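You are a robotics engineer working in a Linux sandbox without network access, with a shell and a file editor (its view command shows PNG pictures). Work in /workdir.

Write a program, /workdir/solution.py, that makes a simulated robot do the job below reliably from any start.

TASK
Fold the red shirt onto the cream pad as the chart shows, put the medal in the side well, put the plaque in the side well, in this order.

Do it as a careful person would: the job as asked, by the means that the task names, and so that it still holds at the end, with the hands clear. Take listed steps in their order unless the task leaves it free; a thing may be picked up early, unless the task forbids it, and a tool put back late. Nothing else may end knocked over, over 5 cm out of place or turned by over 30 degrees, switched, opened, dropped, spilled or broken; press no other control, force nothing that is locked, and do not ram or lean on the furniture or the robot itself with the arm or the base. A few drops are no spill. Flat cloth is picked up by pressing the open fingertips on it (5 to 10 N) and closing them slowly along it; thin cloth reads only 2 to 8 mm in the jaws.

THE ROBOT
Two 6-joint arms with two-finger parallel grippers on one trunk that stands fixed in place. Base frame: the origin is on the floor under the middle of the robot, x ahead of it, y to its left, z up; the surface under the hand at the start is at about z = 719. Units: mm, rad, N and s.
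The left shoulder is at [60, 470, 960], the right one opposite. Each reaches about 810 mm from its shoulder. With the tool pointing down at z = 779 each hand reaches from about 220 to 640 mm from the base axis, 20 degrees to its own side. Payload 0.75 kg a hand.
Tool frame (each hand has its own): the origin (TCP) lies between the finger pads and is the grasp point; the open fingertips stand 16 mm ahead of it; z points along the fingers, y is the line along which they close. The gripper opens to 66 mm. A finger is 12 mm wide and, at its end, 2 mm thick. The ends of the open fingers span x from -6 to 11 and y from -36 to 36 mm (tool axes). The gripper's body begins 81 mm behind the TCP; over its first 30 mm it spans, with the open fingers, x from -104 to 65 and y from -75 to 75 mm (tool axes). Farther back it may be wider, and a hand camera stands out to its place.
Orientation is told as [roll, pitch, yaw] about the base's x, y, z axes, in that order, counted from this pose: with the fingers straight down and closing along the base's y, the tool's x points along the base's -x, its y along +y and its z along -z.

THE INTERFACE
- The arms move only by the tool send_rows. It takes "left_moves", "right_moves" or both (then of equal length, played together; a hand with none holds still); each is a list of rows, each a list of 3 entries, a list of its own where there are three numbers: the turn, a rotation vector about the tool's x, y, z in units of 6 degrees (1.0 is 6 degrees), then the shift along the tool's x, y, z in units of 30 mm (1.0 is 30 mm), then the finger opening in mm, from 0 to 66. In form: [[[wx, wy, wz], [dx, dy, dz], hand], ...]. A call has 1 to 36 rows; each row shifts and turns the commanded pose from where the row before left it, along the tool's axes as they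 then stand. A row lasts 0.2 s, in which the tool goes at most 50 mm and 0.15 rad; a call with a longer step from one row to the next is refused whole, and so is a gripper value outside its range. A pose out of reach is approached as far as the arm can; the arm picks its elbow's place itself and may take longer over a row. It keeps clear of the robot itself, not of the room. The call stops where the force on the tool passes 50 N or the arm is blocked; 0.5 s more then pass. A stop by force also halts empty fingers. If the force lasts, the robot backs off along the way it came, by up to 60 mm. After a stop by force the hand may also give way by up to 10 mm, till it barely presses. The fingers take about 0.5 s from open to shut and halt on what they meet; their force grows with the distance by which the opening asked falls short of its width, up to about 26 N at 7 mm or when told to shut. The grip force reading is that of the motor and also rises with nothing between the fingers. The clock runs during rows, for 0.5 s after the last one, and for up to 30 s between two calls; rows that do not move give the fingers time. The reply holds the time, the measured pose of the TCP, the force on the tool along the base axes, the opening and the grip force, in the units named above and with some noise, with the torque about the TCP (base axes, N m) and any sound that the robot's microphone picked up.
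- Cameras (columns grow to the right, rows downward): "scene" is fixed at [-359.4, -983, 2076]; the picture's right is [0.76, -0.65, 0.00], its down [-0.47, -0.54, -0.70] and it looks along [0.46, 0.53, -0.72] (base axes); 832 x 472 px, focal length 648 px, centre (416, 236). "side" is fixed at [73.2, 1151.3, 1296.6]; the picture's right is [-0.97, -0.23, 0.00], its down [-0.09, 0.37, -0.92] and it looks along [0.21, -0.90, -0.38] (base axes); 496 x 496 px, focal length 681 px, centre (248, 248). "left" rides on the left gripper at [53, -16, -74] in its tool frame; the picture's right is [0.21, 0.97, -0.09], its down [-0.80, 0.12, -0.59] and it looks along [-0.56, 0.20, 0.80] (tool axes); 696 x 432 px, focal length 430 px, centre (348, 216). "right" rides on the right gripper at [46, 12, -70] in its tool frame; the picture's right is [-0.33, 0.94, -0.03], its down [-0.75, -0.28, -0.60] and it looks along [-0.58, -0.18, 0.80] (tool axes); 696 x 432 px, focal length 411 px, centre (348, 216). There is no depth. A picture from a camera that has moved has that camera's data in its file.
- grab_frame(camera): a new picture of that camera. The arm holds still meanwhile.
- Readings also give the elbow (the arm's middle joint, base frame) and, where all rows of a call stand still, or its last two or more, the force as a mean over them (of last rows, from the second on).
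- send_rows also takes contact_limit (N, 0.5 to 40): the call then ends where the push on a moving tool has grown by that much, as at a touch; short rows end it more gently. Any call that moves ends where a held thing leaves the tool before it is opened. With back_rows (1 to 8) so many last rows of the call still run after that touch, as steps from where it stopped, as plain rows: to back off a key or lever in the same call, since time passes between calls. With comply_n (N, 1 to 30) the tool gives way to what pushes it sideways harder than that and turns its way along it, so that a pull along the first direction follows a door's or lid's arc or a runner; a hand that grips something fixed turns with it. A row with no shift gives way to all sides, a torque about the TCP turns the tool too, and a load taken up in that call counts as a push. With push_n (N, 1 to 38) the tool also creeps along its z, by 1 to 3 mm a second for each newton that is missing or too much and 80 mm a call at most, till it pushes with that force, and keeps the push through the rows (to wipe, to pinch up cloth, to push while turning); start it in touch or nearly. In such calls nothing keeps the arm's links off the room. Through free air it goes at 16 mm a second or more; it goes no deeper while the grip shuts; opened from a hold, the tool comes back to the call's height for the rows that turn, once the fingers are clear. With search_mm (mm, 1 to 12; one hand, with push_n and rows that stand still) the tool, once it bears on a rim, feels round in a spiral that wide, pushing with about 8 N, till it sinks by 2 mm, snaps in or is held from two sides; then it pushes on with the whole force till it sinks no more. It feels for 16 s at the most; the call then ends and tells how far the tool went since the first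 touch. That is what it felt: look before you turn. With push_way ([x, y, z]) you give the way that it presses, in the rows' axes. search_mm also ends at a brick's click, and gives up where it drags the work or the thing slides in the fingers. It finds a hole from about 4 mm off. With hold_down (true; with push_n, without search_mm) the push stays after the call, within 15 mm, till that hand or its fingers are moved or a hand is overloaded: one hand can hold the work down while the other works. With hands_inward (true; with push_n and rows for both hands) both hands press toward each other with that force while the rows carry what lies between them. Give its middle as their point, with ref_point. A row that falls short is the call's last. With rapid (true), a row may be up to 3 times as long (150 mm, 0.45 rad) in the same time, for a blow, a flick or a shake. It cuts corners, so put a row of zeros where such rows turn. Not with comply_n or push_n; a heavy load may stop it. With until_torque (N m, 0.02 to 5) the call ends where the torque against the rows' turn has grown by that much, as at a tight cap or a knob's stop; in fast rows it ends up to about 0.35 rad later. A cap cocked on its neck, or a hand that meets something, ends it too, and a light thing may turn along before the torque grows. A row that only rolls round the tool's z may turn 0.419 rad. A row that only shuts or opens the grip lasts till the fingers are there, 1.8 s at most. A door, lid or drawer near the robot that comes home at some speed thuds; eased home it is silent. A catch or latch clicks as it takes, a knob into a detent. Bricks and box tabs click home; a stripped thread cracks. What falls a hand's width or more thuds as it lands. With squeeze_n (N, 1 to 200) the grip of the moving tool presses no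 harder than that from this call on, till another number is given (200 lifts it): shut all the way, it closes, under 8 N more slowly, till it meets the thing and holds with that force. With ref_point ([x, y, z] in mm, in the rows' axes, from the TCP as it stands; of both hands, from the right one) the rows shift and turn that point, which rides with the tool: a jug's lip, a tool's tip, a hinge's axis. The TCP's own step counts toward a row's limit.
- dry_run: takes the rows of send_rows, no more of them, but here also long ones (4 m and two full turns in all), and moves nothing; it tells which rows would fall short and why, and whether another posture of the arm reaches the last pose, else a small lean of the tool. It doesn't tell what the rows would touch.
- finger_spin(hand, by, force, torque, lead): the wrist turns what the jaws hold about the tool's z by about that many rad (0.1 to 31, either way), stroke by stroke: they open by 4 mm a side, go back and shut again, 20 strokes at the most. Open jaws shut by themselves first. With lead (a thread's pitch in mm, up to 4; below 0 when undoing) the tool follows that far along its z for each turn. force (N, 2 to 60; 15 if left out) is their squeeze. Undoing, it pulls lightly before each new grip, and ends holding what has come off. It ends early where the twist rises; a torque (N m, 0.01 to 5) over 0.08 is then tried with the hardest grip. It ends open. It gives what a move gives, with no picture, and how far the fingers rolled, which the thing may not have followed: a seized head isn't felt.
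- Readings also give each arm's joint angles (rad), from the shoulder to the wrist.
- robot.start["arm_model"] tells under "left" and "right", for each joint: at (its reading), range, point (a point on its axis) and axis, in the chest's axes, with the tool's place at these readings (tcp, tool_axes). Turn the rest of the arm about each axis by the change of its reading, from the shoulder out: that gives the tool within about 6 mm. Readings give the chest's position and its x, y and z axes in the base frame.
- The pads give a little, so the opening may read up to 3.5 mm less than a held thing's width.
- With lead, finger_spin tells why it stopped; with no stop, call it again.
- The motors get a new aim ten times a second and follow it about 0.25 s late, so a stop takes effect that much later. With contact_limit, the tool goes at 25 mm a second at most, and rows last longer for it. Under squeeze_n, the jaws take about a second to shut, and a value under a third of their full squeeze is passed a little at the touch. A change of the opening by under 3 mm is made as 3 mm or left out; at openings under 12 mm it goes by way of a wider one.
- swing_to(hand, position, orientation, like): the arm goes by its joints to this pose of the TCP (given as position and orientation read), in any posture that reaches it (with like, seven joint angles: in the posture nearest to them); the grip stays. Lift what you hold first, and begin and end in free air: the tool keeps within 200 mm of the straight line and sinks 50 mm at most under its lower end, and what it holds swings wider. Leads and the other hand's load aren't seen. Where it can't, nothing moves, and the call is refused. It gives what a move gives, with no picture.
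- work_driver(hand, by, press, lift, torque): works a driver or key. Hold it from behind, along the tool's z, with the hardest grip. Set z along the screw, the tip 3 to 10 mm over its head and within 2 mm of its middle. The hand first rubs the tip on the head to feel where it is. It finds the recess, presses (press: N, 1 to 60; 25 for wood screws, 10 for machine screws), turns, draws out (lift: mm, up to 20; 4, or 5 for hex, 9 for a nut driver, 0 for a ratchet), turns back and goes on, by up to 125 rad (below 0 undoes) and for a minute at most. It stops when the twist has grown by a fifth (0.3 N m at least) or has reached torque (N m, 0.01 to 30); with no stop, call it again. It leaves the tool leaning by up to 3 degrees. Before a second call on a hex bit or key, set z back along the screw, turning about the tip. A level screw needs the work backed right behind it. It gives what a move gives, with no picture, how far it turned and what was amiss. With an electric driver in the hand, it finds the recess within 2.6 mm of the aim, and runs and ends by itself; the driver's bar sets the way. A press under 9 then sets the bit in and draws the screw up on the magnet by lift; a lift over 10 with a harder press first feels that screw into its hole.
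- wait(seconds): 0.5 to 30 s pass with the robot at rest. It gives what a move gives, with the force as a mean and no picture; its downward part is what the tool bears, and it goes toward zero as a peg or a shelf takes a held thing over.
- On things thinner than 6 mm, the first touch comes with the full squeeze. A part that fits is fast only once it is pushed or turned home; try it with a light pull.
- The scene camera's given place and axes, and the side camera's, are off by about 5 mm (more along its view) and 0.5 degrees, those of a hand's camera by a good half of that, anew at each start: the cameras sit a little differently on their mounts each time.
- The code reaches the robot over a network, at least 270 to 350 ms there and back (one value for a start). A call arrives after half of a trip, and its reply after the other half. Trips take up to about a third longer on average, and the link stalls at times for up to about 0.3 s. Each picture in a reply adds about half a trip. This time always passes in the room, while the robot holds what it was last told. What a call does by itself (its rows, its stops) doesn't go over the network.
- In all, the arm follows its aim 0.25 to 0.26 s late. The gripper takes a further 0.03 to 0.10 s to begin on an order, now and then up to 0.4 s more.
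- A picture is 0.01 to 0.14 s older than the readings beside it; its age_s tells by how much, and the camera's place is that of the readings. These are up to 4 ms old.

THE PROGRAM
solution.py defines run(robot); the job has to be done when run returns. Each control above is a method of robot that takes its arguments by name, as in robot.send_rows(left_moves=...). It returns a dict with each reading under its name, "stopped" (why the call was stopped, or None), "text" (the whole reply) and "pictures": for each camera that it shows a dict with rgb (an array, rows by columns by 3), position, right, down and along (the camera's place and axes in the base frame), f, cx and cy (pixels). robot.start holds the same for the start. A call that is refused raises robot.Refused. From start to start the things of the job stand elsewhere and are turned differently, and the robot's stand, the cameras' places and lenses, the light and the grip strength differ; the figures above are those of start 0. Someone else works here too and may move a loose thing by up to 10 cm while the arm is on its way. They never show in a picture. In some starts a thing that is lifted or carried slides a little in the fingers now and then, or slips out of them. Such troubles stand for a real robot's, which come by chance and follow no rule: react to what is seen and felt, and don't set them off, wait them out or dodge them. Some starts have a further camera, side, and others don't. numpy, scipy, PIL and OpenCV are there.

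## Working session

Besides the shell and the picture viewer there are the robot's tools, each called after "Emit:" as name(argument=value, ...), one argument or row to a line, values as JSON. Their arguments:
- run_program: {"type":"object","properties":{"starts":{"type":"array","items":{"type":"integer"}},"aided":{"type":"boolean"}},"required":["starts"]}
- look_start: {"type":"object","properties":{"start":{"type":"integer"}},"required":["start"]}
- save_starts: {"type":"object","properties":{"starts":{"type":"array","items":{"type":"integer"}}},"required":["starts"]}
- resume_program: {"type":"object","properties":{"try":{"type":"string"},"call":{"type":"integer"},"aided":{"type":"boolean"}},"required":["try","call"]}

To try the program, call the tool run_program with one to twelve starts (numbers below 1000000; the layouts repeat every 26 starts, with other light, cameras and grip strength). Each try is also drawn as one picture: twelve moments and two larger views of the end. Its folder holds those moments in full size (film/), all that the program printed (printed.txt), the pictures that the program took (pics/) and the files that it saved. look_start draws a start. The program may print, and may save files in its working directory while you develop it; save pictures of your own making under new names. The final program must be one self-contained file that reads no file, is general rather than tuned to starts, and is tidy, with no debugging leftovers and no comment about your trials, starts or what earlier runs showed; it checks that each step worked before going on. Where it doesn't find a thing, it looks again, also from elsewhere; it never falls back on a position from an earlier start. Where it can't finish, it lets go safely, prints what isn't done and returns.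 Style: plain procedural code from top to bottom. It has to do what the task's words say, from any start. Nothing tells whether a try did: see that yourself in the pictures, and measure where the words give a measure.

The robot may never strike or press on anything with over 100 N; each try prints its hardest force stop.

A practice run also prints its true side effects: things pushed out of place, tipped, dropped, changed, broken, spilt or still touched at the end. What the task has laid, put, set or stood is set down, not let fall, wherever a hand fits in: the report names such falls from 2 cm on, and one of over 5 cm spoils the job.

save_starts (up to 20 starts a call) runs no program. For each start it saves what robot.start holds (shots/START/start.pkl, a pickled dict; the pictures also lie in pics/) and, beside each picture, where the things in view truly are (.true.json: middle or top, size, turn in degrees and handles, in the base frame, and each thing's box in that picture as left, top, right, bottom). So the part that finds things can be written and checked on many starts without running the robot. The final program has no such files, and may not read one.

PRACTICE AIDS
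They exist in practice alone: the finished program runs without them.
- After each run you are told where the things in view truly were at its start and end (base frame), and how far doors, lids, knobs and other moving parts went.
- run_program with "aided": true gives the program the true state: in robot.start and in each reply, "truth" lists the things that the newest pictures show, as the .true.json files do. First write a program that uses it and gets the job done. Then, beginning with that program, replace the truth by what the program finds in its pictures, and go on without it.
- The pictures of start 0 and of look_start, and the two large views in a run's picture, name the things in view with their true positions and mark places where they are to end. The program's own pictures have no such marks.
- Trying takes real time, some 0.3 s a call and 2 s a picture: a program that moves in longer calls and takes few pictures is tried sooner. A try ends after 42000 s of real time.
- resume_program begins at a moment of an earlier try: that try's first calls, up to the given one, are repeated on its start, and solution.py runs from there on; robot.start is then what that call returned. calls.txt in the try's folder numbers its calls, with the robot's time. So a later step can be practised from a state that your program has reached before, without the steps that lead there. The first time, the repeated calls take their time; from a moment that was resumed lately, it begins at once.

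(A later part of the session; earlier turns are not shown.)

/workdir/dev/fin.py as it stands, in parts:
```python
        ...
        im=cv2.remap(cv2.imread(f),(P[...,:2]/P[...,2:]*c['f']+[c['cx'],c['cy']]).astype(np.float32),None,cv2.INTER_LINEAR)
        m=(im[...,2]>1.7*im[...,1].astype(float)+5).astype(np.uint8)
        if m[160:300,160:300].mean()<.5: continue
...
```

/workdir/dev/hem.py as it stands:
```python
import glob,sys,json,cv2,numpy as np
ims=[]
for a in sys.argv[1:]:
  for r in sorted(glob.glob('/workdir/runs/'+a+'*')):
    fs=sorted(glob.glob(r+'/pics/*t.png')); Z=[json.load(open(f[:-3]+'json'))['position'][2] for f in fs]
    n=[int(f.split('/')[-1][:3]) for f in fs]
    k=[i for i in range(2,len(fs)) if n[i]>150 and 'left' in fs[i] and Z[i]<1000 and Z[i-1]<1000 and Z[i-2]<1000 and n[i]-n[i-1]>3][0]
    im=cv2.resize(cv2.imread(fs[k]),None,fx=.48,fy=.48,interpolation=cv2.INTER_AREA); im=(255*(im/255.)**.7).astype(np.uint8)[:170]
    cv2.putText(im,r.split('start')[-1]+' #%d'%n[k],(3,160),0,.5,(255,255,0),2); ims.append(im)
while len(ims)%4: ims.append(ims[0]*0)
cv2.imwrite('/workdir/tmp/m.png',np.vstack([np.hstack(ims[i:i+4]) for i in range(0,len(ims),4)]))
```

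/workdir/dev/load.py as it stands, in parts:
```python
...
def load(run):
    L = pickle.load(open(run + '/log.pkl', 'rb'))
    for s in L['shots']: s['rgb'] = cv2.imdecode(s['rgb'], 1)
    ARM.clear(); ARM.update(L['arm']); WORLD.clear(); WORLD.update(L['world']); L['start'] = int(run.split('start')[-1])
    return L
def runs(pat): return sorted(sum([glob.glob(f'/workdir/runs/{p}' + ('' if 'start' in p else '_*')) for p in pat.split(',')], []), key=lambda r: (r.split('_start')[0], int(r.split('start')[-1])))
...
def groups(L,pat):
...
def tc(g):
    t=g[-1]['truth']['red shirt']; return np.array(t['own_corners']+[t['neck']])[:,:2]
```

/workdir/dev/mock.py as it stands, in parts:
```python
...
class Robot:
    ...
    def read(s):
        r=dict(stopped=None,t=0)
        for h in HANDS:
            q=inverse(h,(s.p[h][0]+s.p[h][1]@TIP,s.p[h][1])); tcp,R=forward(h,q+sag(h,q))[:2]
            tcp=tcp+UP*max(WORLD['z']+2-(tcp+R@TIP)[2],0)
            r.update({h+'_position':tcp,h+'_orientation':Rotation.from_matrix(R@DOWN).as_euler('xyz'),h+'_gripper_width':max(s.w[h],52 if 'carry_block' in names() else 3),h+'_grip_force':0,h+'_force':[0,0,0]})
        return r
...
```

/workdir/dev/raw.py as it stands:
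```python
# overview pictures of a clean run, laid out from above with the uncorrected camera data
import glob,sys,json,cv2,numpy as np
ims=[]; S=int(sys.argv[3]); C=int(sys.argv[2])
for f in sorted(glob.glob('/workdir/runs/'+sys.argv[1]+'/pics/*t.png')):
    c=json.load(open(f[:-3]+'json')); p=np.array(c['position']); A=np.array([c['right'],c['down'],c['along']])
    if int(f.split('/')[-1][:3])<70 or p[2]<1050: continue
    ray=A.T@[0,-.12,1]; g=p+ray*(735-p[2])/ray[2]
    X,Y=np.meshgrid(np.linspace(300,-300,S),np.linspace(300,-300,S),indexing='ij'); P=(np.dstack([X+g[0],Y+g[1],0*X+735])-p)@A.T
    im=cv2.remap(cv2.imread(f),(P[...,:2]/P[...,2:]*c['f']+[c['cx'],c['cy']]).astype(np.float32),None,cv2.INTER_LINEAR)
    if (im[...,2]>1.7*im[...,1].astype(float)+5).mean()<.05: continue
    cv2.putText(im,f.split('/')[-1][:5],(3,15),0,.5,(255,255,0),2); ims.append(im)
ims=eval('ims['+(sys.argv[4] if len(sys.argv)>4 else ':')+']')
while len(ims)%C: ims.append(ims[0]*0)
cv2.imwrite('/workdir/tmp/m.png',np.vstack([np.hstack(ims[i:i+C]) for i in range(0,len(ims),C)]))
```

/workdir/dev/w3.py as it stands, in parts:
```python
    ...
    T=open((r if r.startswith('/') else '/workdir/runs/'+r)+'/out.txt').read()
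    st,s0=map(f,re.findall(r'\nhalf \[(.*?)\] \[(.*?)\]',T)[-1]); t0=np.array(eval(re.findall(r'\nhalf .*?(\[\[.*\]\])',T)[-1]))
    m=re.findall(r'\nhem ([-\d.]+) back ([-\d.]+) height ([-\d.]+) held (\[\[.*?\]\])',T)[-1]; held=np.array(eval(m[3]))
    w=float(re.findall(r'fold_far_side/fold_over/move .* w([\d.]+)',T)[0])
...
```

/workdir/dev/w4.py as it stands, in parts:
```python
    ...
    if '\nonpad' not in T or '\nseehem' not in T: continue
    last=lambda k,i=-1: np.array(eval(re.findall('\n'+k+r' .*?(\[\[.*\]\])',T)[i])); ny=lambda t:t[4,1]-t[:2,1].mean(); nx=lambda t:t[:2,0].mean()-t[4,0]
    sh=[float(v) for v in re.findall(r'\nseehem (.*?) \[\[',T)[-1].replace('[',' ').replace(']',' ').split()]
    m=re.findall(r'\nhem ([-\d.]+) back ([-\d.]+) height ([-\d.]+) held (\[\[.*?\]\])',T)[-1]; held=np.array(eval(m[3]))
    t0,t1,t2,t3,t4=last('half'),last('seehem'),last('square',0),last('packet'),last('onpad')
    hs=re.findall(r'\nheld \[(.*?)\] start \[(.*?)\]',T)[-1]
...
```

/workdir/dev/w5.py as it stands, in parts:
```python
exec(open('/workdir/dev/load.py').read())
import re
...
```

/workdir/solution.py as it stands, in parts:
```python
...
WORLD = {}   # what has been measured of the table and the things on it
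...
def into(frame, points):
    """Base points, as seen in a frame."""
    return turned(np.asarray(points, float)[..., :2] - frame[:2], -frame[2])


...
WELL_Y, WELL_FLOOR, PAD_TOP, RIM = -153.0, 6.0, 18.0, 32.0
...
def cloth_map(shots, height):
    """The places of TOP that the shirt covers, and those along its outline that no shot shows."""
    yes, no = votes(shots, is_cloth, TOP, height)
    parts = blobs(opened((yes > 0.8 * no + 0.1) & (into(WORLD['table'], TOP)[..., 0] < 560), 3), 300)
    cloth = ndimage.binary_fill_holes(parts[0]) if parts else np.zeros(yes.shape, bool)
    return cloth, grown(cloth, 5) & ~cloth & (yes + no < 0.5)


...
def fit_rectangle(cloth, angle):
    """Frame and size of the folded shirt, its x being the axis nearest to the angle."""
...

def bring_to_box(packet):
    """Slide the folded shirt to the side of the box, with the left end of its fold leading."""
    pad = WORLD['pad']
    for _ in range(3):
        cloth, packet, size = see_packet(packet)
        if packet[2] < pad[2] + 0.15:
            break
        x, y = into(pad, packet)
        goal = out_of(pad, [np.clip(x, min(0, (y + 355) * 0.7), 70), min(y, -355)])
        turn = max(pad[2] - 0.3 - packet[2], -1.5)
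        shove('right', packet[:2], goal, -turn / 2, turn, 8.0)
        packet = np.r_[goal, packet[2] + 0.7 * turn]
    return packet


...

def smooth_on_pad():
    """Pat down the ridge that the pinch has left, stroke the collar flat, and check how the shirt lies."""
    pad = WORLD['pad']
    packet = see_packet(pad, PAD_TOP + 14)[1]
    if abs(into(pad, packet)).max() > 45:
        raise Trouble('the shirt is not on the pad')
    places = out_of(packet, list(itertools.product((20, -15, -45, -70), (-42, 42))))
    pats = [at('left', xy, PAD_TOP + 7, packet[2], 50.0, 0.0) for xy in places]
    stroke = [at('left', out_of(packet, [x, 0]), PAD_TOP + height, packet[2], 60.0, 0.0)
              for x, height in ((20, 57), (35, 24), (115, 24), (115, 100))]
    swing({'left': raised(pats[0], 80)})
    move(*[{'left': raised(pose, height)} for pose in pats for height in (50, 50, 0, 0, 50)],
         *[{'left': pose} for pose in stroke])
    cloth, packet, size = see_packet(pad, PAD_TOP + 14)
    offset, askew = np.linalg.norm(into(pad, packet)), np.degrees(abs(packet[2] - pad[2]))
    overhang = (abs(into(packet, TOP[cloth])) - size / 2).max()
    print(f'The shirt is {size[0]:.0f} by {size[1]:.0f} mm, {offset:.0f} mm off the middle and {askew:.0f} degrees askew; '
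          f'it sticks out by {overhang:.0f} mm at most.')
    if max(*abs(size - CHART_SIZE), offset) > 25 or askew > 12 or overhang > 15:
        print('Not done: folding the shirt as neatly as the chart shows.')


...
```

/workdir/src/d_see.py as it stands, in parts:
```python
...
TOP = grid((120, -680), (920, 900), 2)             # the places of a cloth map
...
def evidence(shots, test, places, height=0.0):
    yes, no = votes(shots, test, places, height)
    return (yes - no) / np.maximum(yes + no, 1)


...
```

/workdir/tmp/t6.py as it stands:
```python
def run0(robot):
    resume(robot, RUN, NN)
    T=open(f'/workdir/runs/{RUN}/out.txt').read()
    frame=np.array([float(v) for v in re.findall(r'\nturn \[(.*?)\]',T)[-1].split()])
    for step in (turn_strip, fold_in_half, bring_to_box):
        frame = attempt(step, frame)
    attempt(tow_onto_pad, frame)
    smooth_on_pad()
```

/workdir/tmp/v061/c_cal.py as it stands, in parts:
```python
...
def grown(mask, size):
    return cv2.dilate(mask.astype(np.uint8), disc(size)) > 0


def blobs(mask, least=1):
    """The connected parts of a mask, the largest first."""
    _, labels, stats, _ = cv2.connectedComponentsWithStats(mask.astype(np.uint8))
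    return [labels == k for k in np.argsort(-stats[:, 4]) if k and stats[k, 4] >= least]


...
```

View /workdir/tmp/m.png

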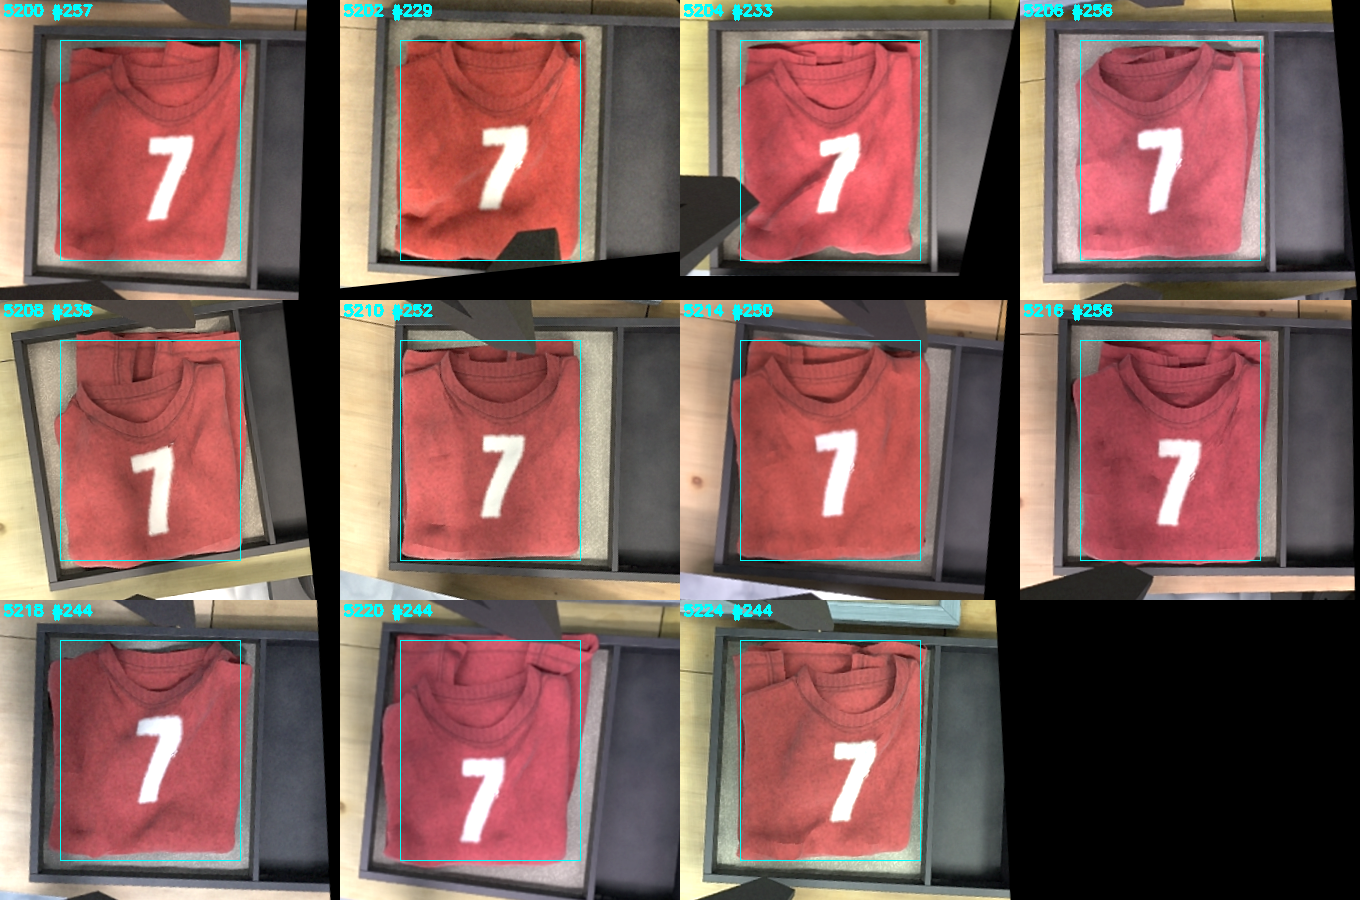

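```bash
cd /workdir && sed -i 's/im\[...,2\]>1.7\*im\[...,1\].astype(float)+5/im[...,2]>1.5*im[...,1].astype(float)+5/' dev/fin.py && cat > dev/w6.py <<'E'
exec(open('/workdir/dev/load.py').read())
import re
rows=[]; f=lambda k:np.array([float(v) for v in k.split()])
for a in sys.argv[1:]:
  for r in runs(a):
    T=open(r+'/out.txt').read()
    if '\nonpad' not in T: continue
    L=load(r); src=open(r+'/solution.py').read()
    g=groups(L,'smooth_on_pad')[-1]; WORLD.update(g[-1]['world']); cloth=cloth_map(g,PAD_TOP+14)[0]; p,size=fit_rectangle(cloth,WORLD['pad'][2]); c=into(p,tc(g))
    last=lambda k,i=-1: np.array(eval(re.findall('\n'+k+r' .*?(\[\[.*\]\])',T)[i]))
    sh=[float(v) for v in re.findall(r'\nseehem (.*?) \[\[',T)[-1].replace('[',' ').replace(']',' ').split()]
    m=re.findall(r'\nhem ([-\d.]+) back ([-\d.]+) height ([-\d.]+) held (\[\[.*?\]\])',T)[-1]; held=np.array(eval(m[3])); end=float(m[0]); h=float(m[2])
    st,s0=map(f,re.findall(r'\nhalf \[(.*?)\] \[(.*?)\]',T)[-1]); t0=last('half'); t1=last('seehem')
    mv=re.findall(r'fold_in_half/move \| l \[(.*?)\] e\[(.*?)\].*? w([\d.]+) \| r \[(.*?)\] e\[(.*?)\].*? w([\d.]+)',T); lay=mv[-2]; hands=into(st,np.array([f(lay[0]),f(lay[3])]))
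    pn=re.findall(r'fold_in_half/pinch \| l \[(.*?)\].*?\| r \[(.*?)\]',T)[-1]; pn=into(st,np.array([f(pn[0]),f(pn[1])]))
    t2=into(st,tc(groups(L,'bring_to_box')[0])); off=s0[0]/2-t0[:2,0].mean()
    hem1=t1[:2,0].mean()+off; hem2=t2[:2,0].mean()+off
    neck=size[0]/2-c[4,0]; n4=c[:2,0].mean()+off-c[4,0]; mlead=pn[:,0].mean()-t0[4,0]
    hx=hands[:,0].mean()
    rows.append([L['start'],neck,n4,size[0],s0[0],off,h,sh[2],hem1-sh[0]-sh[2],hem2-hem1,sh[0]-end,mlead,-s0[0]/2-t0[4,0],hx-end-min(sh[2],16),hem2-hx-mlead,neck-(hem2-hx-mlead),held[0,0]-held[1,0],float(lay[2])*10,float(lay[5])*10])
print(*['%5s'%k for k in 'start neck n4 len len0 off h sx e_hem dhem lead mlead nk0 hoff pred resid d wl wr'.split()])
for r in sorted(rows,key=lambda r:r[1]): print(*['%5.0f'%v for v in r])
R=np.array(rows); print(*['%5.0f'%v for v in R.mean(0)]); print(*['%5.1f'%v for v in R.std(0)]); np.save('tmp/w6.npy',R)
for k in (1,8,11,15): print(*['%5.2f'%v for v in np.corrcoef(R.T)[k]])
E
python3 dev/w6.py 061 074 076 081; python3 dev/fin.py 085_start5212
```

```text
start  neck    n4   len  len0   off     h    sx e_hem  dhem  lead mlead   nk0  hoff  pred resid     d    wl    wr
 3495    -3     1   207   430     6    92    -1    -3    20    27    23    -1    -0    21   -24    22    31    38
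 3504     1     6   207   423     9    85     9    -0    19    19    31     5    -2     9    -7    -2    30    30
  488     2     8   199   405     4    85    10    -6    17    22    27     5     1     4    -2    10    36    31
 3500     2    -6   215   423     5    85    -3    -1     8    24    19     2    -0    13   -11    16    22    31
 4209     3     1   205   419    -3    85    15     2     5    22    18    -4   -12    24   -21    11    31    35
  482     3     3   206   415    -5    85    18   -12    15    20    17    -0    -2    10    -6     6    20    26
  490     4     2   205   424     4    85    16   -13    14    22     8    -4    -0    15   -11    10    28    19
  471     5     3   209   421     2    87    -2    -1    16    19     7    -8    -1    29   -24    -2    22    19
 4203     5    -4   210   427     1   100     5    -5    15    21    14    -4    -8    25   -20     8    25    35
  486     7    -4   210   429     2    89    14   -11    30    23    17    -3    -1    26   -19    12    33    30
 3493     7    -5   198   416    -4    85    -7     3     7    24    18    -2    -1    17   -10    14    30    36
 3486     8    18   210   428     6   104    -3     5    11    23    17     1     2    20   -12    12    20    35
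  422     8    -2   213   423     6    85    -3     7    14    29    27     3    -4    26   -18    27    23    38
  472     9     3   207   430     5    90    14   -15    23    25    17    -2     0    16    -7    18    20    44
 3386    11     5   207   424     6   104    -7     3    20    26    18     1     3    27   -17    20    40    43
 4200    11    22   212   426     3    87    -2     1    13    25    21     1    -9    28   -17    19    21    31
 3490    11     6   208   422    -1    95    11    -1    15    20    26     2    -1     9     2     4    27    30
 3418    15    -0   211   424    -1   116     1     5     7    21    14    -3     2    16    -1     8    21    29
 3464    17    13   213   426     1    93    -5     3    14    25    22     2    -0    21    -3    18    32    35
 3508    17    10   215   421    -0    85    -3     3    14    27    21    -2    -2    25    -8    22    32    38
 3501    18    12   208   416     3    85    -9     5     6    31    24    -1    -2    20    -2    34    46    40
  483    19    21   210   422     7    85    16   -11    31    22    25     4    -2    20    -0    11    42    36
 3397    19    22   208   424     0    85    -1     6    15    28    20    -2    -2    32   -12    24    25    35
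  481    20    17   212   421     0   106     8     1     8    29    21     1    -1    19     1    27    32    35
 3438    20    16   208   415     3    85     1     3    11    26    27     5    -3    15     5    19    24    44
  473    20    24   213   421     3   113    -2    -1    16    24    16     4    -1    23    -3    15    25    22
 4235    22    17   214   423    -8    85   -13     3    16    27    17    -5   -10    39   -17    24    32    36
 4236    22    20   216   427     2   104     9     6    18    18    25    -1    -5    22     0     0    31    31
  480    22    10   209   425    -5   115     8   -12    21    24    10    -4    -1    24    -2    15    18    22
 4204    24    15   206   418    -1   111     5     2    11    23    14    -5    -4    26    -2    13    24    33
 4232    24    34   210   415    12    85     5     4    16    21    31     4   -10    20     4     7    43    34
 4211    28    25   216   421     5    85    -3    -2    22    25    18     1    -9    35    -7    17    50    33
 4210    31    22   222   416    -7    85    -5     2    29    26    17    -1   -11    50   -19    19    24    42
 3491    32    27   217   431     3    85    11    -2    15    24    15    -4    -1    23     9    16    26    29
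 4198    32    13   216   418     4    85     1     5     4    30    20    -4   -12    31     1    31    42    39
  487    33    28   219   421    -6   112    10    -1    11    23    12    -6   -12    34    -2    13    21    28
 4206    33    33   216   420     2    85     9    -3    12    20    23     4   -13    20    14     6    18    32
  478    35    44   219   428    13   125    10    10    31    23    21     1    -1    45   -10    13    25    43
 4237    39    30   220   419    -2    85    12     1    13    23    24     5   -10    23    16    13    22    26
 3484    42    32   215   408    -2    85     5     4    19    23    19    -0    -3    29    13    12    15    30
 2721    17    13   211   422     2    93     4    -0    16    24    20    -0    -4    23    -6    15    28    33
1587.0  11.7  12.4   5.1   5.5   4.7  11.4   7.9   6.0   6.7   3.1   5.5   3.3   4.6   9.2  10.1   8.1   8.2   6.3
 0.21  1.00  0.83  0.72 -0.17 -0.15  0.16  0.00  0.34  0.11  0.15  0.02  0.04 -0.46  0.55  0.65  0.18 -0.05  0.07
 0.51  0.34  0.34  0.32 -0.12  0.10  0.15 -0.57  1.00 -0.33  0.26  0.30  0.09 -0.17  0.38  0.04  0.26  0.09  0.37
 0.25  0.02  0.20 -0.02 -0.27  0.43 -0.32  0.01  0.30  0.05  0.05  1.00  0.78 -0.08 -0.30  0.30  0.06  0.36  0.43
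 0.11  0.65  0.54  0.26 -0.34 -0.01  0.02  0.32  0.04 -0.18 -0.13  0.30  0.40 -0.11 -0.28  1.00 -0.09 -0.07 -0.15
```

View /workdir/tmp/m.png

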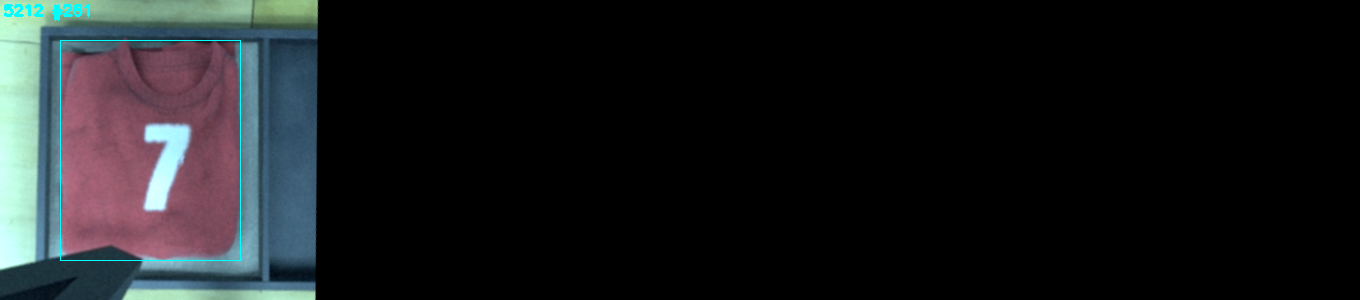

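```bash
cd /workdir && cat > tmp/r.py <<'E'
import numpy as np, itertools
R=np.load('tmp/w6.npy'); N='start neck n4 len len0 off h sx e_hem dhem lead mlead nk0 hoff pred resid d wl wr'.split(); D=dict(zip(N,R.T))
y=D['neck']
def fit(ks):
    A=np.c_[np.ones(len(y)),np.array([D[k]-D[k].mean() for k in ks]).T]; c=np.linalg.lstsq(A,y,rcond=None)[0]; H=np.diag(A@np.linalg.pinv(A))
    return np.sqrt(np.mean(((y-A@c)/(1-H))**2)),dict(zip(ks,c[1:].round(2).tolist()))
for pool in (['len0','h','sx','d','wl','wr'],['len0','h','sx','d','wl','wr','e_hem','dhem','mlead','nk0','off']):
    o=sorted([fit(['hoff',*ks]) for n in range(5) for ks in itertools.combinations(pool,n)],key=lambda t:t[0])
    for t in o[:4]: print('%.1f'%t[0],t[1])
print(fit(['hoff']))
E
python3 tmp/r.py; python3 dev/hem.py 085; cp tmp/m.png tmp/m1.png;  python3 dev/raw.py 085_start5208 4 330 -24:-12; cp tmp/m.png tmp/m2.png; python3 dev/raw.py 085_start5220 4 330 -24:-12
```

```text
10.4 {'hoff': -1.35, 'h': 0.33, 'd': 0.27}
10.6 {'hoff': -1.36, 'h': 0.31}
10.6 {'hoff': -1.34, 'h': 0.33, 'sx': 0.13, 'd': 0.33}
10.7 {'hoff': -1.35, 'h': 0.33, 'd': 0.3, 'wr': -0.08}
10.0 {'hoff': -1.29, 'h': 0.25, 'd': 0.25, 'e_hem': 0.52, 'dhem': 0.49}
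10.1 {'hoff': -1.27, 'h': 0.22, 'e_hem': 0.6, 'dhem': 0.45}
10.2 {'hoff': -1.27, 'e_hem': 0.91, 'dhem': 0.54, 'mlead': -1.0, 'nk0': 1.31}
10.2 {'hoff': -1.16, 'h': 0.21, 'e_hem': 0.68, 'dhem': 0.53, 'off': -0.34}
(np.float64(10.955481758887451), {'hoff': -1.17})
```

View /workdir/tmp/m1.png

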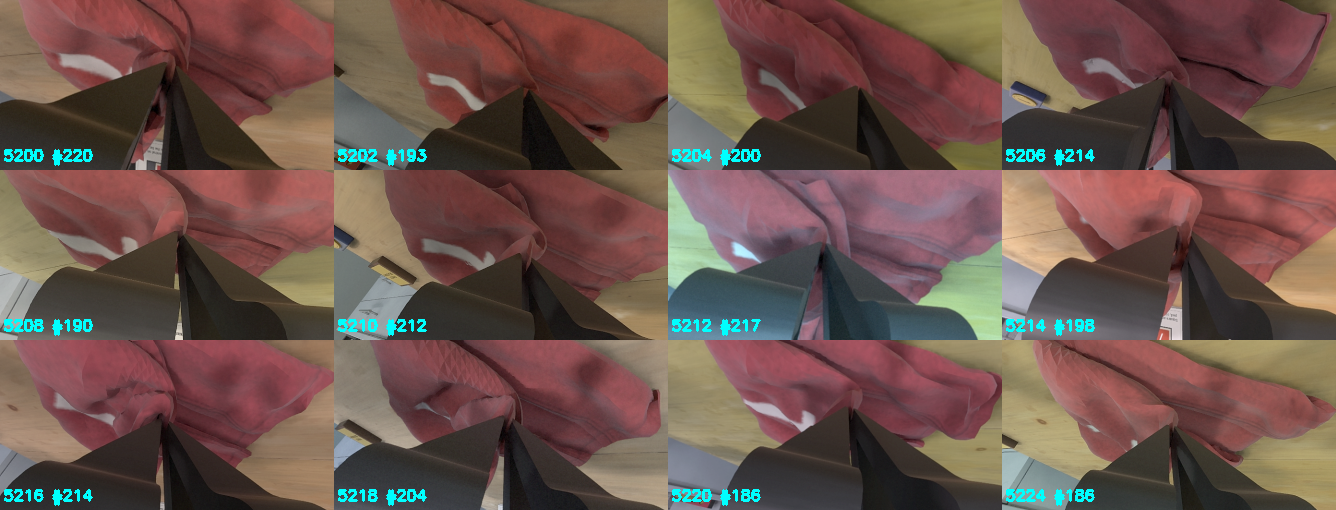

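View /workdir/tmp/m2.png

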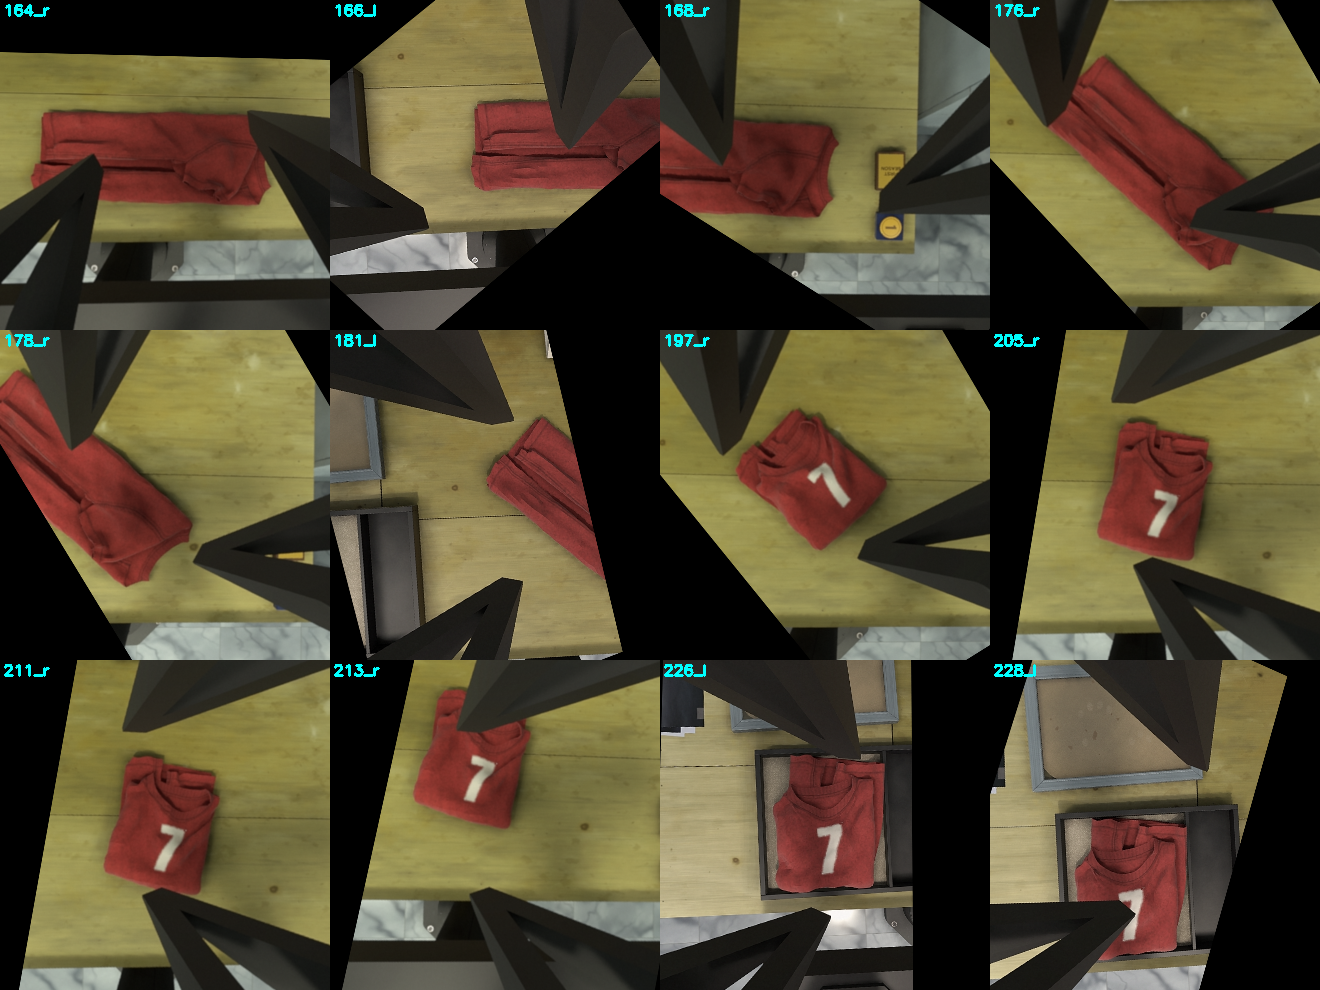

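```bash
cd /workdir && cat > dev/w7.py <<'E'
exec(open('/workdir/dev/load.py').read())
import re
rows=[]; f=lambda k:np.array([float(v) for v in k.split()])
def meas(g,height,ang):
    WORLD.update(g[-1]['world']); cloth=cloth_map(g,height)[0]; p,size=fit_rectangle(cloth,ang)
    n=blobs(~grown(~cloth, 15) & (evidence(g, is_cloth, TOP, height + 10) < 0), 80)[0]
    c=into(p,TOP[n].mean(0)); t=into(p,tc(g))
    return [size[0],size[0]/2-c[0],t[:2,0].mean()-c[0],size[0]/2-t[4,0]]
for a in sys.argv[1:]:
  for r in runs(a):
    T=open(r+'/out.txt').read()
    if '\nonpad' not in T: continue
    L=load(r); pk=f(re.findall(r'\npacket \[(.*?)\]',T)[-1]); sq=f(re.findall(r'\nsquare \[(.*?)\]',T)[0])
    a0=meas(groups(L,'bring_to_box')[0],16.,sq[2]); a1=meas(groups(L,'tow_onto_pad')[-1],16.,pk[2]); a2=meas(groups(L,'smooth_on_pad')[-1],PAD_TOP+14,WORLD['pad'][2])
    hs=re.findall(r'\nheld \[(.*?)\] start \[(.*?)\]',T)[-1]; w=float(re.findall(r'tow_onto_pad/move .* w([\d.]+)',T)[0])
    rows.append([L['start'],*a0[:3],*a1[:3],*a2,a1[2]-a0[2],a2[2]-a1[2],f(hs[0])[0]+a1[0]/2,f(hs[0])[1],*f(hs[1]),np.degrees(pk[2]-WORLD['pad'][2]),w*10])
print(*['%5s'%k for k in 'start len0 e0 h0 len1 e1 h1 len2 e2 h2 neck d01 d12 hx hy stx sty ang w'.split()])
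for r in sorted(rows,key=lambda r:r[10]): print(*['%5.0f'%v for v in r])
R=np.array(rows); print(*['%5.0f'%v for v in R.mean(0)]); print(*['%5.1f'%v for v in R.std(0)])
for k in (10,12): print(*['%5.2f'%v for v in np.corrcoef(R.T)[k]])
E
python3 dev/w7.py 061 074 076 081
```

```text
start  len0    e0    h0  len1    e1    h1  len2    e2    h2  neck   d01   d12    hx    hy   stx   sty   ang     w
 3495   205   103    85   205   103    90   207   109   106    -3     4    17    14    82   -32  -394     7    48
 3504   195   101    93   204   112   101   207   109   105     1     8     4    12    85   -65  -349    -1    57
  488   195    98    82   197    99    90   199   106   108     2     7    19    20    86   -65  -350     7    60
 3500   211   104    77   212   105    78   215   110    97     2     2    18    14    74   -34  -419    -8    65
 4209   193    99   104   192   103   111   205   109   110     3     7    -1    18    81   -30  -361    -8    52
  482   192   105   107   200   109   113   206   119   124     3     6    11    15    69    10  -399   -13    75
  490   196    95    92   200    99    95   205   107   101     4     3     6    15    71     9  -303   -12    60
  471   205   111   104   204   111   102   209   116   112     5    -2     9    17    70    16  -294   -16    59
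 4203   203   106   100   205   103    98   210   111   101     5    -2     3    18    84  -125  -488    -4    68
  486   200   100    98   203   107   102   210   109    96     7     4    -6    18    83   -63  -422     5    70
 3493   191    97   100   191    98    94   198   100    92     7    -5    -3    18    69   -68  -383    -2    74
 3486   201   106   103   202   109   109   210   119   122     8     5    14    18    76    -3  -413    -5    60
  422   191    89    89   193    90    90   213   115    99     8     1     8    21    79    13  -519    -8    84
  472   208   109   101   207   110    95   207   110    99     9    -6     3    17    87    16  -453   -15    68
 3386   191    97    92   200   107    93   207   111   100    11     1     7    16    72    -5  -539    -2    68
 4200   202   117   116   204   118   121   212   127   134    11     5    14    15    77     6  -382   -10    55
 3490   195    95    96   204   106   101   208   114   110    11     5     9    21    76     8  -544    -3    68
 3418   205   105    99   207   104    92   211   113    99    15    -7     7    16    73   -25  -433    -6    71
 3464   202   111   110   205   116   113   213   126   121    17     2     8    15    74     2  -555    -8    70
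 3508   209   115   109   207   111   106   215   124   116    17    -3    10    14    77  -162  -416     1    61
 3501   190    96    95   191    96    97   208   117   108    18     1    11    20    79  -101  -509    -8    73
  483   202   110   105   203   112   109   210   124   119    19     4    10    15    77    13  -332   -15    63
 3397   199   107   112   203   110   115   208   121   123    19     3     8    19    63  -109  -543     2    58
  481   205   113   112   203   112   112   212   126   123    20    -0    11    22    82   -34  -427     6    70
 3438   189    99   100   195   103   100   208   119   111    20     1    11    15    69   -21  -542     4    71
  473   200   110   110   202   112   114   213   125   126    20     4    12    23    83   -20  -429    -2    53
 4235   199   113   124   205   117   130   214   128   131    22     6     1    22    72   -53  -403     4    70
 4236   200   106   108   200   107   109   216   127   122    22     1    13    16    85  -131  -435     3    61
  480   204   112   119   204   112   114   209   123   115    22    -5     1    27    76    -6  -460     4    50
 4204   195   104   104   196   108   108   206   119   110    24     4     2    17    77  -102  -426     6    66
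 4232   197   107   102   199   111   109   210   124   123    24     7    13    17    80   -61  -348    -7    67
 4211   205   118   112   204   115   114   216   131   124    28     2    10    20    81    -2  -348    -6    59
 4210   199   116   124   205   122   127   222   139   138    31     3    10    12    72  -167  -436     8    59
 3491   204   115   121   212   123   119   217   134   125    32    -2     6    19    75    11  -539   -11    54
 4198   208   114   107   205   118   105   216   130   106    32    -2     0    13    62   -26  -467     3    62
  487   207   126   134   206   127   139   219   142   143    33     6     4    19    80   -28  -365   -10    53
 4206   201   116   115   206   118   117   216   137   134    33     2    17    19    77   -96  -355    -3    66
  478   207   127   125   209   129   127   219   138   134    35     2     7    18    83  -191  -517     7    72
 4237   209   132   131   208   129   133   220   141   133    39     2    -0    17    79     8  -342   -12    64
 3484   192   112   119   201   121   122   215   135   127    42     4     4    19    81    -7  -379    -6    72
 2721   200   108   106   202   111   108   211   121   116    17     2     8    17    77   -43  -425    -3    64
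1587.0   6.1   9.2  12.7   5.1   8.8  13.2   5.1  10.6  13.2  11.7   3.7   5.8   3.0   6.0  55.5  72.2   7.0   7.8
 0.21  0.22  0.70  0.78  0.28  0.74  0.73  0.72  0.90  0.67  1.00 -0.08 -0.14  0.18 -0.07 -0.19 -0.10  0.10  0.02
 0.02  0.05 -0.06 -0.29  0.09 -0.13 -0.22  0.05  0.05  0.22 -0.14  0.24  1.00 -0.14  0.10 -0.05  0.06 -0.00 -0.12
```

```bash
cd /workdir && sed -n 1,150p solution.py; grep -v '#DEV$' src/e_blocks.py; grep -n "open(\|pickle\|imwrite\|truth\|DEV\|traceback" solution.py
```

```text
"""Fold the red shirt onto the pad of the shadow box, then put the medal and the plaque in its side well.

Lengths are in mm, angles in rad. A pose is (fingertip position, tool axes, finger opening).
A frame is (x, y, angle) on the table.
"""
import itertools
import re

import cv2
import numpy as np
from scipy import ndimage
from scipy.optimize import least_squares
from scipy.spatial import cKDTree
from scipy.spatial.transform import Rotation

HANDS = ('left', 'right')
SIDE = {'left': 1.0, 'right': -1.0}
QUARTER = np.pi / 2
UP = np.array([0.0, 0.0, 1.0])
DOWN = np.diag([-1.0, 1.0, -1.0])
TIP = np.array([2.5, 0.0, 16.0])
TABLE_Z = 719.0   # nominal; the calibration measures it
DECK = np.array([170.0, 835.0])   # x and z of the front edge of the deck that the arms stand on
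LIMITS = np.array([[-3.0, -1.8, 0.58, -1.6, 0.1, -3.04], [3.0, 1.215, 3.1, 1.6, 2.19, 3.04]])   # the joints' usable ranges
SPARE = np.array([0.06, 0.05, 0.1, 0.3, 0.15, 0.12])   # kept free at their ends when planning
FRICTION = np.radians([0.21, 0.72, 0.5, 0.15, 0.12, 0.4])   # by how much each joint trails its command
SAG = np.radians([0, 0.15, 0.125, 0.65, 0.6, 0])            # give of each joint per N m
HAND_BALLS = np.array([[0, 0, 0, 30], [0, 0, -50, 50], [0, 38, -97, 40], [0, -38, -97, 40], [-65, 0, -100, 45],
                       [35, 0, -95, 35], [0, 0, -150, 50], [0, 0, -200, 50]], float)
HAND_CORNERS = np.array([[x, side * y, z] for x, y, z in ((0, 40, 0), (22, 75, -97), (-25, 75, -97), (65, 35, -80),
                                                          (-106, 25, -105)) for side in (1, -1)], float)

STATE = {}   # the robot and its latest readings
ARM = {}     # for each hand: its command, its aim and its calibration
WORLD = {}   # what has been measured of the table and the things on it


class Trouble(Exception):
    """A step did not work."""


class Moved(Trouble):
    """A thing is no longer where it was seen."""


# ---------------------------------------------------------------- geometry

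def rot(vector):
    return cv2.Rodrigues(np.array(vector, float))[0]


def rotvec(matrix):
    return Rotation.from_matrix(matrix).as_rotvec()


def unit(vector):
    return np.asarray(vector, float) / max(np.linalg.norm(vector), 1e-9)


def wrap(angle, period=2 * np.pi):
    return (angle + period / 2) % period - period / 2


def heading(vector):
    return np.arctan2(vector[1], vector[0])


def turned(points, angle):
    c, s = np.cos(angle), np.sin(angle)
    return np.asarray(points, float)[..., :2] @ np.array([[c, s], [-s, c]])


def out_of(frame, points):
    """Points given in a frame, as base x, y."""
    return turned(points, frame[2]) + frame[:2]


def into(frame, points):
    """Base points, as seen in a frame."""
    return turned(np.asarray(points, float)[..., :2] - frame[:2], -frame[2])


def over(xy, height=0.0):
    return np.array([xy[0], xy[1], WORLD['z'] + height])


# ---------------------------------------------------------------- arm model

def shoulder(hand):
    return np.array([60.0, 470.0 * SIDE[hand], 960.0])


def bearing(hand, point):
    return heading(np.asarray(point)[:2] - shoulder(hand)[:2])


def reach(hand, points):
    return np.linalg.norm(np.asarray(points)[..., :2] - shoulder(hand)[:2], axis=-1)


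def forward(hand, q):
    """TCP, tool axes, joint axes and joint places at these joint angles."""
    base, R = shoulder(hand), rot([0, 0, q[0]])
    axes = [UP, R[:, 1], R[:, 1]]
    elbow = base + R @ rot([0, q[1], 0]) @ [60, 0, 300]
    R = R @ rot([0, q[1] + q[2], 0])
    wrist = elbow + 300 * R[:, 2]
    axes.append(R[:, 2])
    R = R @ rot([0, 0, q[3]])
    axes.append(R[:, 1])
    R = R @ rot([0, q[4], 0]) @ rot([0, 0, q[5]])
    axes.append(R[:, 2])
    return wrist + 200 * R[:, 2], R, np.array(axes), np.array([base, base, elbow, wrist, wrist, wrist])


def inverse(hand, pose):
    """Joint angles for a pose."""
    R = pose[1]
    wrist = pose[0] - R @ TIP - 200 * R[:, 2] - shoulder(hand)
    swing_angle, radius, distance = heading(wrist), np.hypot(*wrist[:2]), np.linalg.norm(wrist)
    upper = np.arctan2(radius, wrist[2]) - np.arccos(min((3600 + distance ** 2) / (611.88 * distance), 1))
    fore = np.arctan2(radius - 305.94 * np.sin(upper), wrist[2] - 305.94 * np.cos(upper))
    M = (rot([0, 0, swing_angle]) @ rot([0, fore, 0])).T @ R
    return np.array([swing_angle, upper - 0.1974, fore - upper + 0.1974, np.arctan2(M[1, 2], M[0, 2]),
                     np.arccos(np.clip(M[2, 2], -1, 1)), np.arctan2(M[2, 1], -M[2, 0])])


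def pose_at(hand, q):
    tcp, R = forward(hand, q)[:2]
    return tcp + R @ TIP, R


def sag(hand, q):
    _, R, axes, places = forward(hand, q)
    links = [((places[1] + places[2]) / 2, 0.8), ((places[2] + places[3]) / 2, 0.75), (places[3] + 80 * R[:, 2], 1.0)]
    return SAG * [sum(mass * np.cross(centre - places[k], -9.81e-3 * UP) @ axes[k]
                      for centre, mass in links[min(max(k - 1, 0), 2):]) for k in range(6)]


def arm_gap(angles):
    """Least distance between the two arms, modelled as balls."""
    balls = []
    for hand in HANDS:
        tcp, R, _, places = forward(hand, angles[hand])
        balls.append(np.vstack([np.c_[tcp + HAND_BALLS[:, :3] @ R.T, HAND_BALLS[:, 3]],
                                np.c_[np.linspace(places[2], places[3], 6)[:5], [45.0] * 5]]))
    a, b = balls
    return (np.linalg.norm(a[:, None, :3] - b[None, :, :3], axis=2) - a[:, None, 3] - b[None, :, 3]).min()




# ---------------------------------------------------------------- the medal and the plaque

GRIP_HEIGHT = 6.0   # of the fingertips over a block's underside
SQUEEZE = 6.0       # in N; the blocks are light
WELL_X = {'medal': 50, 'plaque': -45}   # their places along the well


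def table_edge(y):
    """The x of the table's near edge."""
    table = WORLD['table']
    return table[0] - (y - table[1]) * np.tan(table[2])


def box_edge(x):
    """The y of the box's right side."""
    corner = out_of(WORLD['pad'], BOX[0])
    return corner[1] + (x - corner[0]) * np.tan(WORLD['pad'][2])


def find_tumbled(shot, name):
    """Frame of a block that has fallen into the well on another face, told by its blue case or its wood, or None."""
    redness, blueness, _ = colours(shot)
    body = blueness > 0.25 if name == 'medal' else (redness - blueness > 0.18) & ~grown(is_cloth(shot), 9)
    places = out_of(WORLD['pad'], grid((WELL_X[name] - 50, WELL_Y - 32), (WELL_X[name] + 50, WELL_Y + 32)))
    parts = blobs(from_above(shot, (body & ARM[shot['hand']]['clear']).astype(np.float32), places, RIM) > 0.5, 600)
    return np.r_[places[parts[0]].mean(0), WORLD['pad'][2]] if parts else None


def seek_block(name):
    """Look for a block where it was last, then all over the table, and then in the well."""
    places = [WORLD[name][:2]] if name in WORLD else []
    places += list(out_of(WORLD['table'], [[140, 210], [260, 210], [100, 100], [300, 90], [120, 380], [300, 400], [150, 600]]))
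    for xy in places:
        frame = find_block(look('left' if xy[1] > -60 else 'right', xy, 430), name, xy, 150)
        if frame is not None:
            WORLD[name] = frame
            return frame
    frame = find_tumbled(look('left', out_of(WORLD['pad'], [WELL_X[name], WELL_Y]), 430), name)
    if frame is None:
        raise Trouble(f'the {name} is not seen')
    print(f'The {name} has fallen into the well and does not lie face up.')
    return frame


def block_poses(hand, name, frame, goal):
    """Poses to take a block and to set it down level at the goal frame, as upright as both places allow, or None."""
    if -60 < depth(BOX, into(WORLD['pad'], frame)) < 20:   # the box's wall is in the fingers' way
        return None
    turns = np.arange(0, 6, QUARTER if name == 'medal' else np.pi)
    for tilt in sorted(np.arange(-0.8, 0.81, 0.05), key=abs):
        options = []
        for turn, end_turn in itertools.product(turns, (QUARTER, -QUARTER) if name == 'medal' else turns):
            poses = [(over(place, GRIP_HEIGHT), tool_axes(place[2] + more, tilt, place[2] + more), 66.0)
                     for place, more in ((frame, turn), (goal, end_turn))]
            if all(feasible(hand, pose) for pose in poses):
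                options.append((sum(inverse(hand, pose)[5] ** 2 for pose in poses), poses))
        if options:
            return min(options, key=lambda option: option[0])[1]
    return None


def draw_near(hand, name):
    """Slide a block that no level grip reaches to a free place where the arm works best."""
    x, y = WORLD[name][:2]
    xy = np.array([max(x, DECK[0] + 11), min(y, box_edge(x) - 32)])
    places = out_of(WORLD['table'], grid((70, 70), (400, 700), 10)).reshape(-1, 2)
    places = places[(places[:, 0] > 290) & (reach(hand, places) < 570) & (places[:, 1] < box_edge(places[:, 0]) - 90)]
    if not len(places):
        raise Trouble(f'there is no room to take the {name}')
    goal = places[np.linalg.norm(places - xy, axis=1).argmin()]
    shove(hand, xy, goal, bearing(hand, xy) if xy[0] > DECK[0] + 100 else 0.0, 0.0, 17.0, 24.0)
    WORLD[name] = np.r_[goal, WORLD[name][2]]


def carry_block(hand, name, goal):
    """Try once to take a block and set it down at the goal frame. It is carried low, so that it cannot fall far."""
    poses = block_poses(hand, name, WORLD[name], goal)
    if poses is None:
        return draw_near(hand, name)
    grip = poses[0]
    swing({hand: hover(hand, grip, 110), other(hand): rest(other(hand))})
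    frame = find_block(photograph(hand), name, WORLD[name], 25)
    if frame is None or abs(wrap(frame[2] - WORLD[name][2], QUARTER)) > 0.3:
        return
    WORLD[name], poses = frame, block_poses(hand, name, frame, goal)
    if poses is None:
        return draw_near(hand, name)
    take, put = poses[0], raised(poses[1], WELL_FLOOR * in_well(goal), 0.0)
    if np.linalg.norm(rotvec(take[1].T @ grip[1])) > 0.5:
        swing({hand: raised(take, 95)})
    move({hand: raised(take, 55)}, {hand: raised(take, 35)})
    trim([hand])
    held = 66.0
    try:
        move({hand: take}, step=20)
        move({hand: raised(take, 0, 0.0)}, squeeze_n=SQUEEZE)
        held = width(hand)
        if held > 40:
            ends = [inverse(hand, pose) for pose in (take, put)]
            shares = np.linspace(0, 1, 4 + int(max(np.linalg.norm(put[0] - take[0]) / 25, abs(ends[1] - ends[0]).max() / 0.2)))
            points = [take[0] + (put[0] - take[0]) * share for share in shares]
            lifts = np.interp(depth(BOX, into(WORLD['pad'], points)), [-125, -75], [14, RIM + 10])
            move(*[{hand: (over(point, GRIP_HEIGHT + lift), pose_at(hand, ends[0] + (ends[1] - ends[0]) * share)[1], 0.0)}
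                   for point, lift, share in zip(points, lifts, shares)])
            trim([hand])
            move({hand: raised(put, -2)}, step=12)
    except Trouble as trouble:
        print(f'Carrying the {name}: {trouble}')
    WORLD[name] = np.r_[true_pose(hand)[0][:2], goal[2]]
    opening = min(held + 8, 66.0) if in_well(WORLD[name]) else 66.0
    try:
        move({hand: raised(aim(hand), 0, opening)})
    except Trouble:
        move({hand: raised(aim(hand), 4, opening)})
    move({hand: raised(aim(hand), 100)}, squeeze_n=200)


def park_blocks():
    """Set the medal and the plaque at the end of the table, to make room for the shirt."""
    table = WORLD['table']
    first = max(55, (270 - out_of(table, [0, 52])[0]) / np.cos(table[2]))
    for k, name in enumerate(FACES):
        goal = np.r_[out_of(table, [first + 105 * k, 52]), table[2] + QUARTER * (name == 'medal')]
        for _ in range(6):
            if into(table, seek_block(name))[1] < 85:
                break
            carry_block('right', name, goal)


def in_well(xy):
    return bool(np.all(abs(into(WORLD['pad'], xy) - [0, WELL_Y]) < [100, 20]))


def brush_off_rim(x):
    """Sweep a fingertip in over the well's outer wall, so that a block that leans on it slides down."""
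    pad = WORLD['pad']
    outside, inside = (at('left', out_of(pad, [x, WELL_Y + y]), RIM + 4, pad[2], 0.0, 0.0) for y in (-85, -15))
    swing({'left': raised(outside, 80)})
    move({'left': outside})
    trim(['left'])
    move({'left': outside}, {'left': inside}, step=8)
    move({'left': raised(inside, 90)})


def put_in_well(name):
    """Bring a block into the left hand's reach, and then into the well."""
    for _ in range(9):
        frame = seek_block(name)
        if reach('left', frame) > 650:
            carry_block('right', name, np.array([max(table_edge(0) + 65, 300), 0, 0]))
            continue
        see_box()
        pad = WORLD['pad']
        x, y = into(pad, frame)
        if depth(BOX, [x, y]) < 0:
            carry_block('left', name, np.r_[out_of(pad, [WELL_X[name], WELL_Y]), pad[2]])
            continue
        if y < WELL_Y - 4:
            brush_off_rim(x)
            frame = seek_block(name)
        if in_well(frame):
            return
    raise Trouble(f'the {name} could not be put in the well')
```

```bash
cd /workdir && cmp solution.py tmp/final_4.py && echo same && wc -l solution.py && ls runs 2>/dev/null | tail -3; ls
```

```text
same
1513 solution.py
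085_start5218
085_start5220
085_start5224
__pycache__
dev
out.txt
pics
runs
shots
solution.py
src
start0
tmp
```

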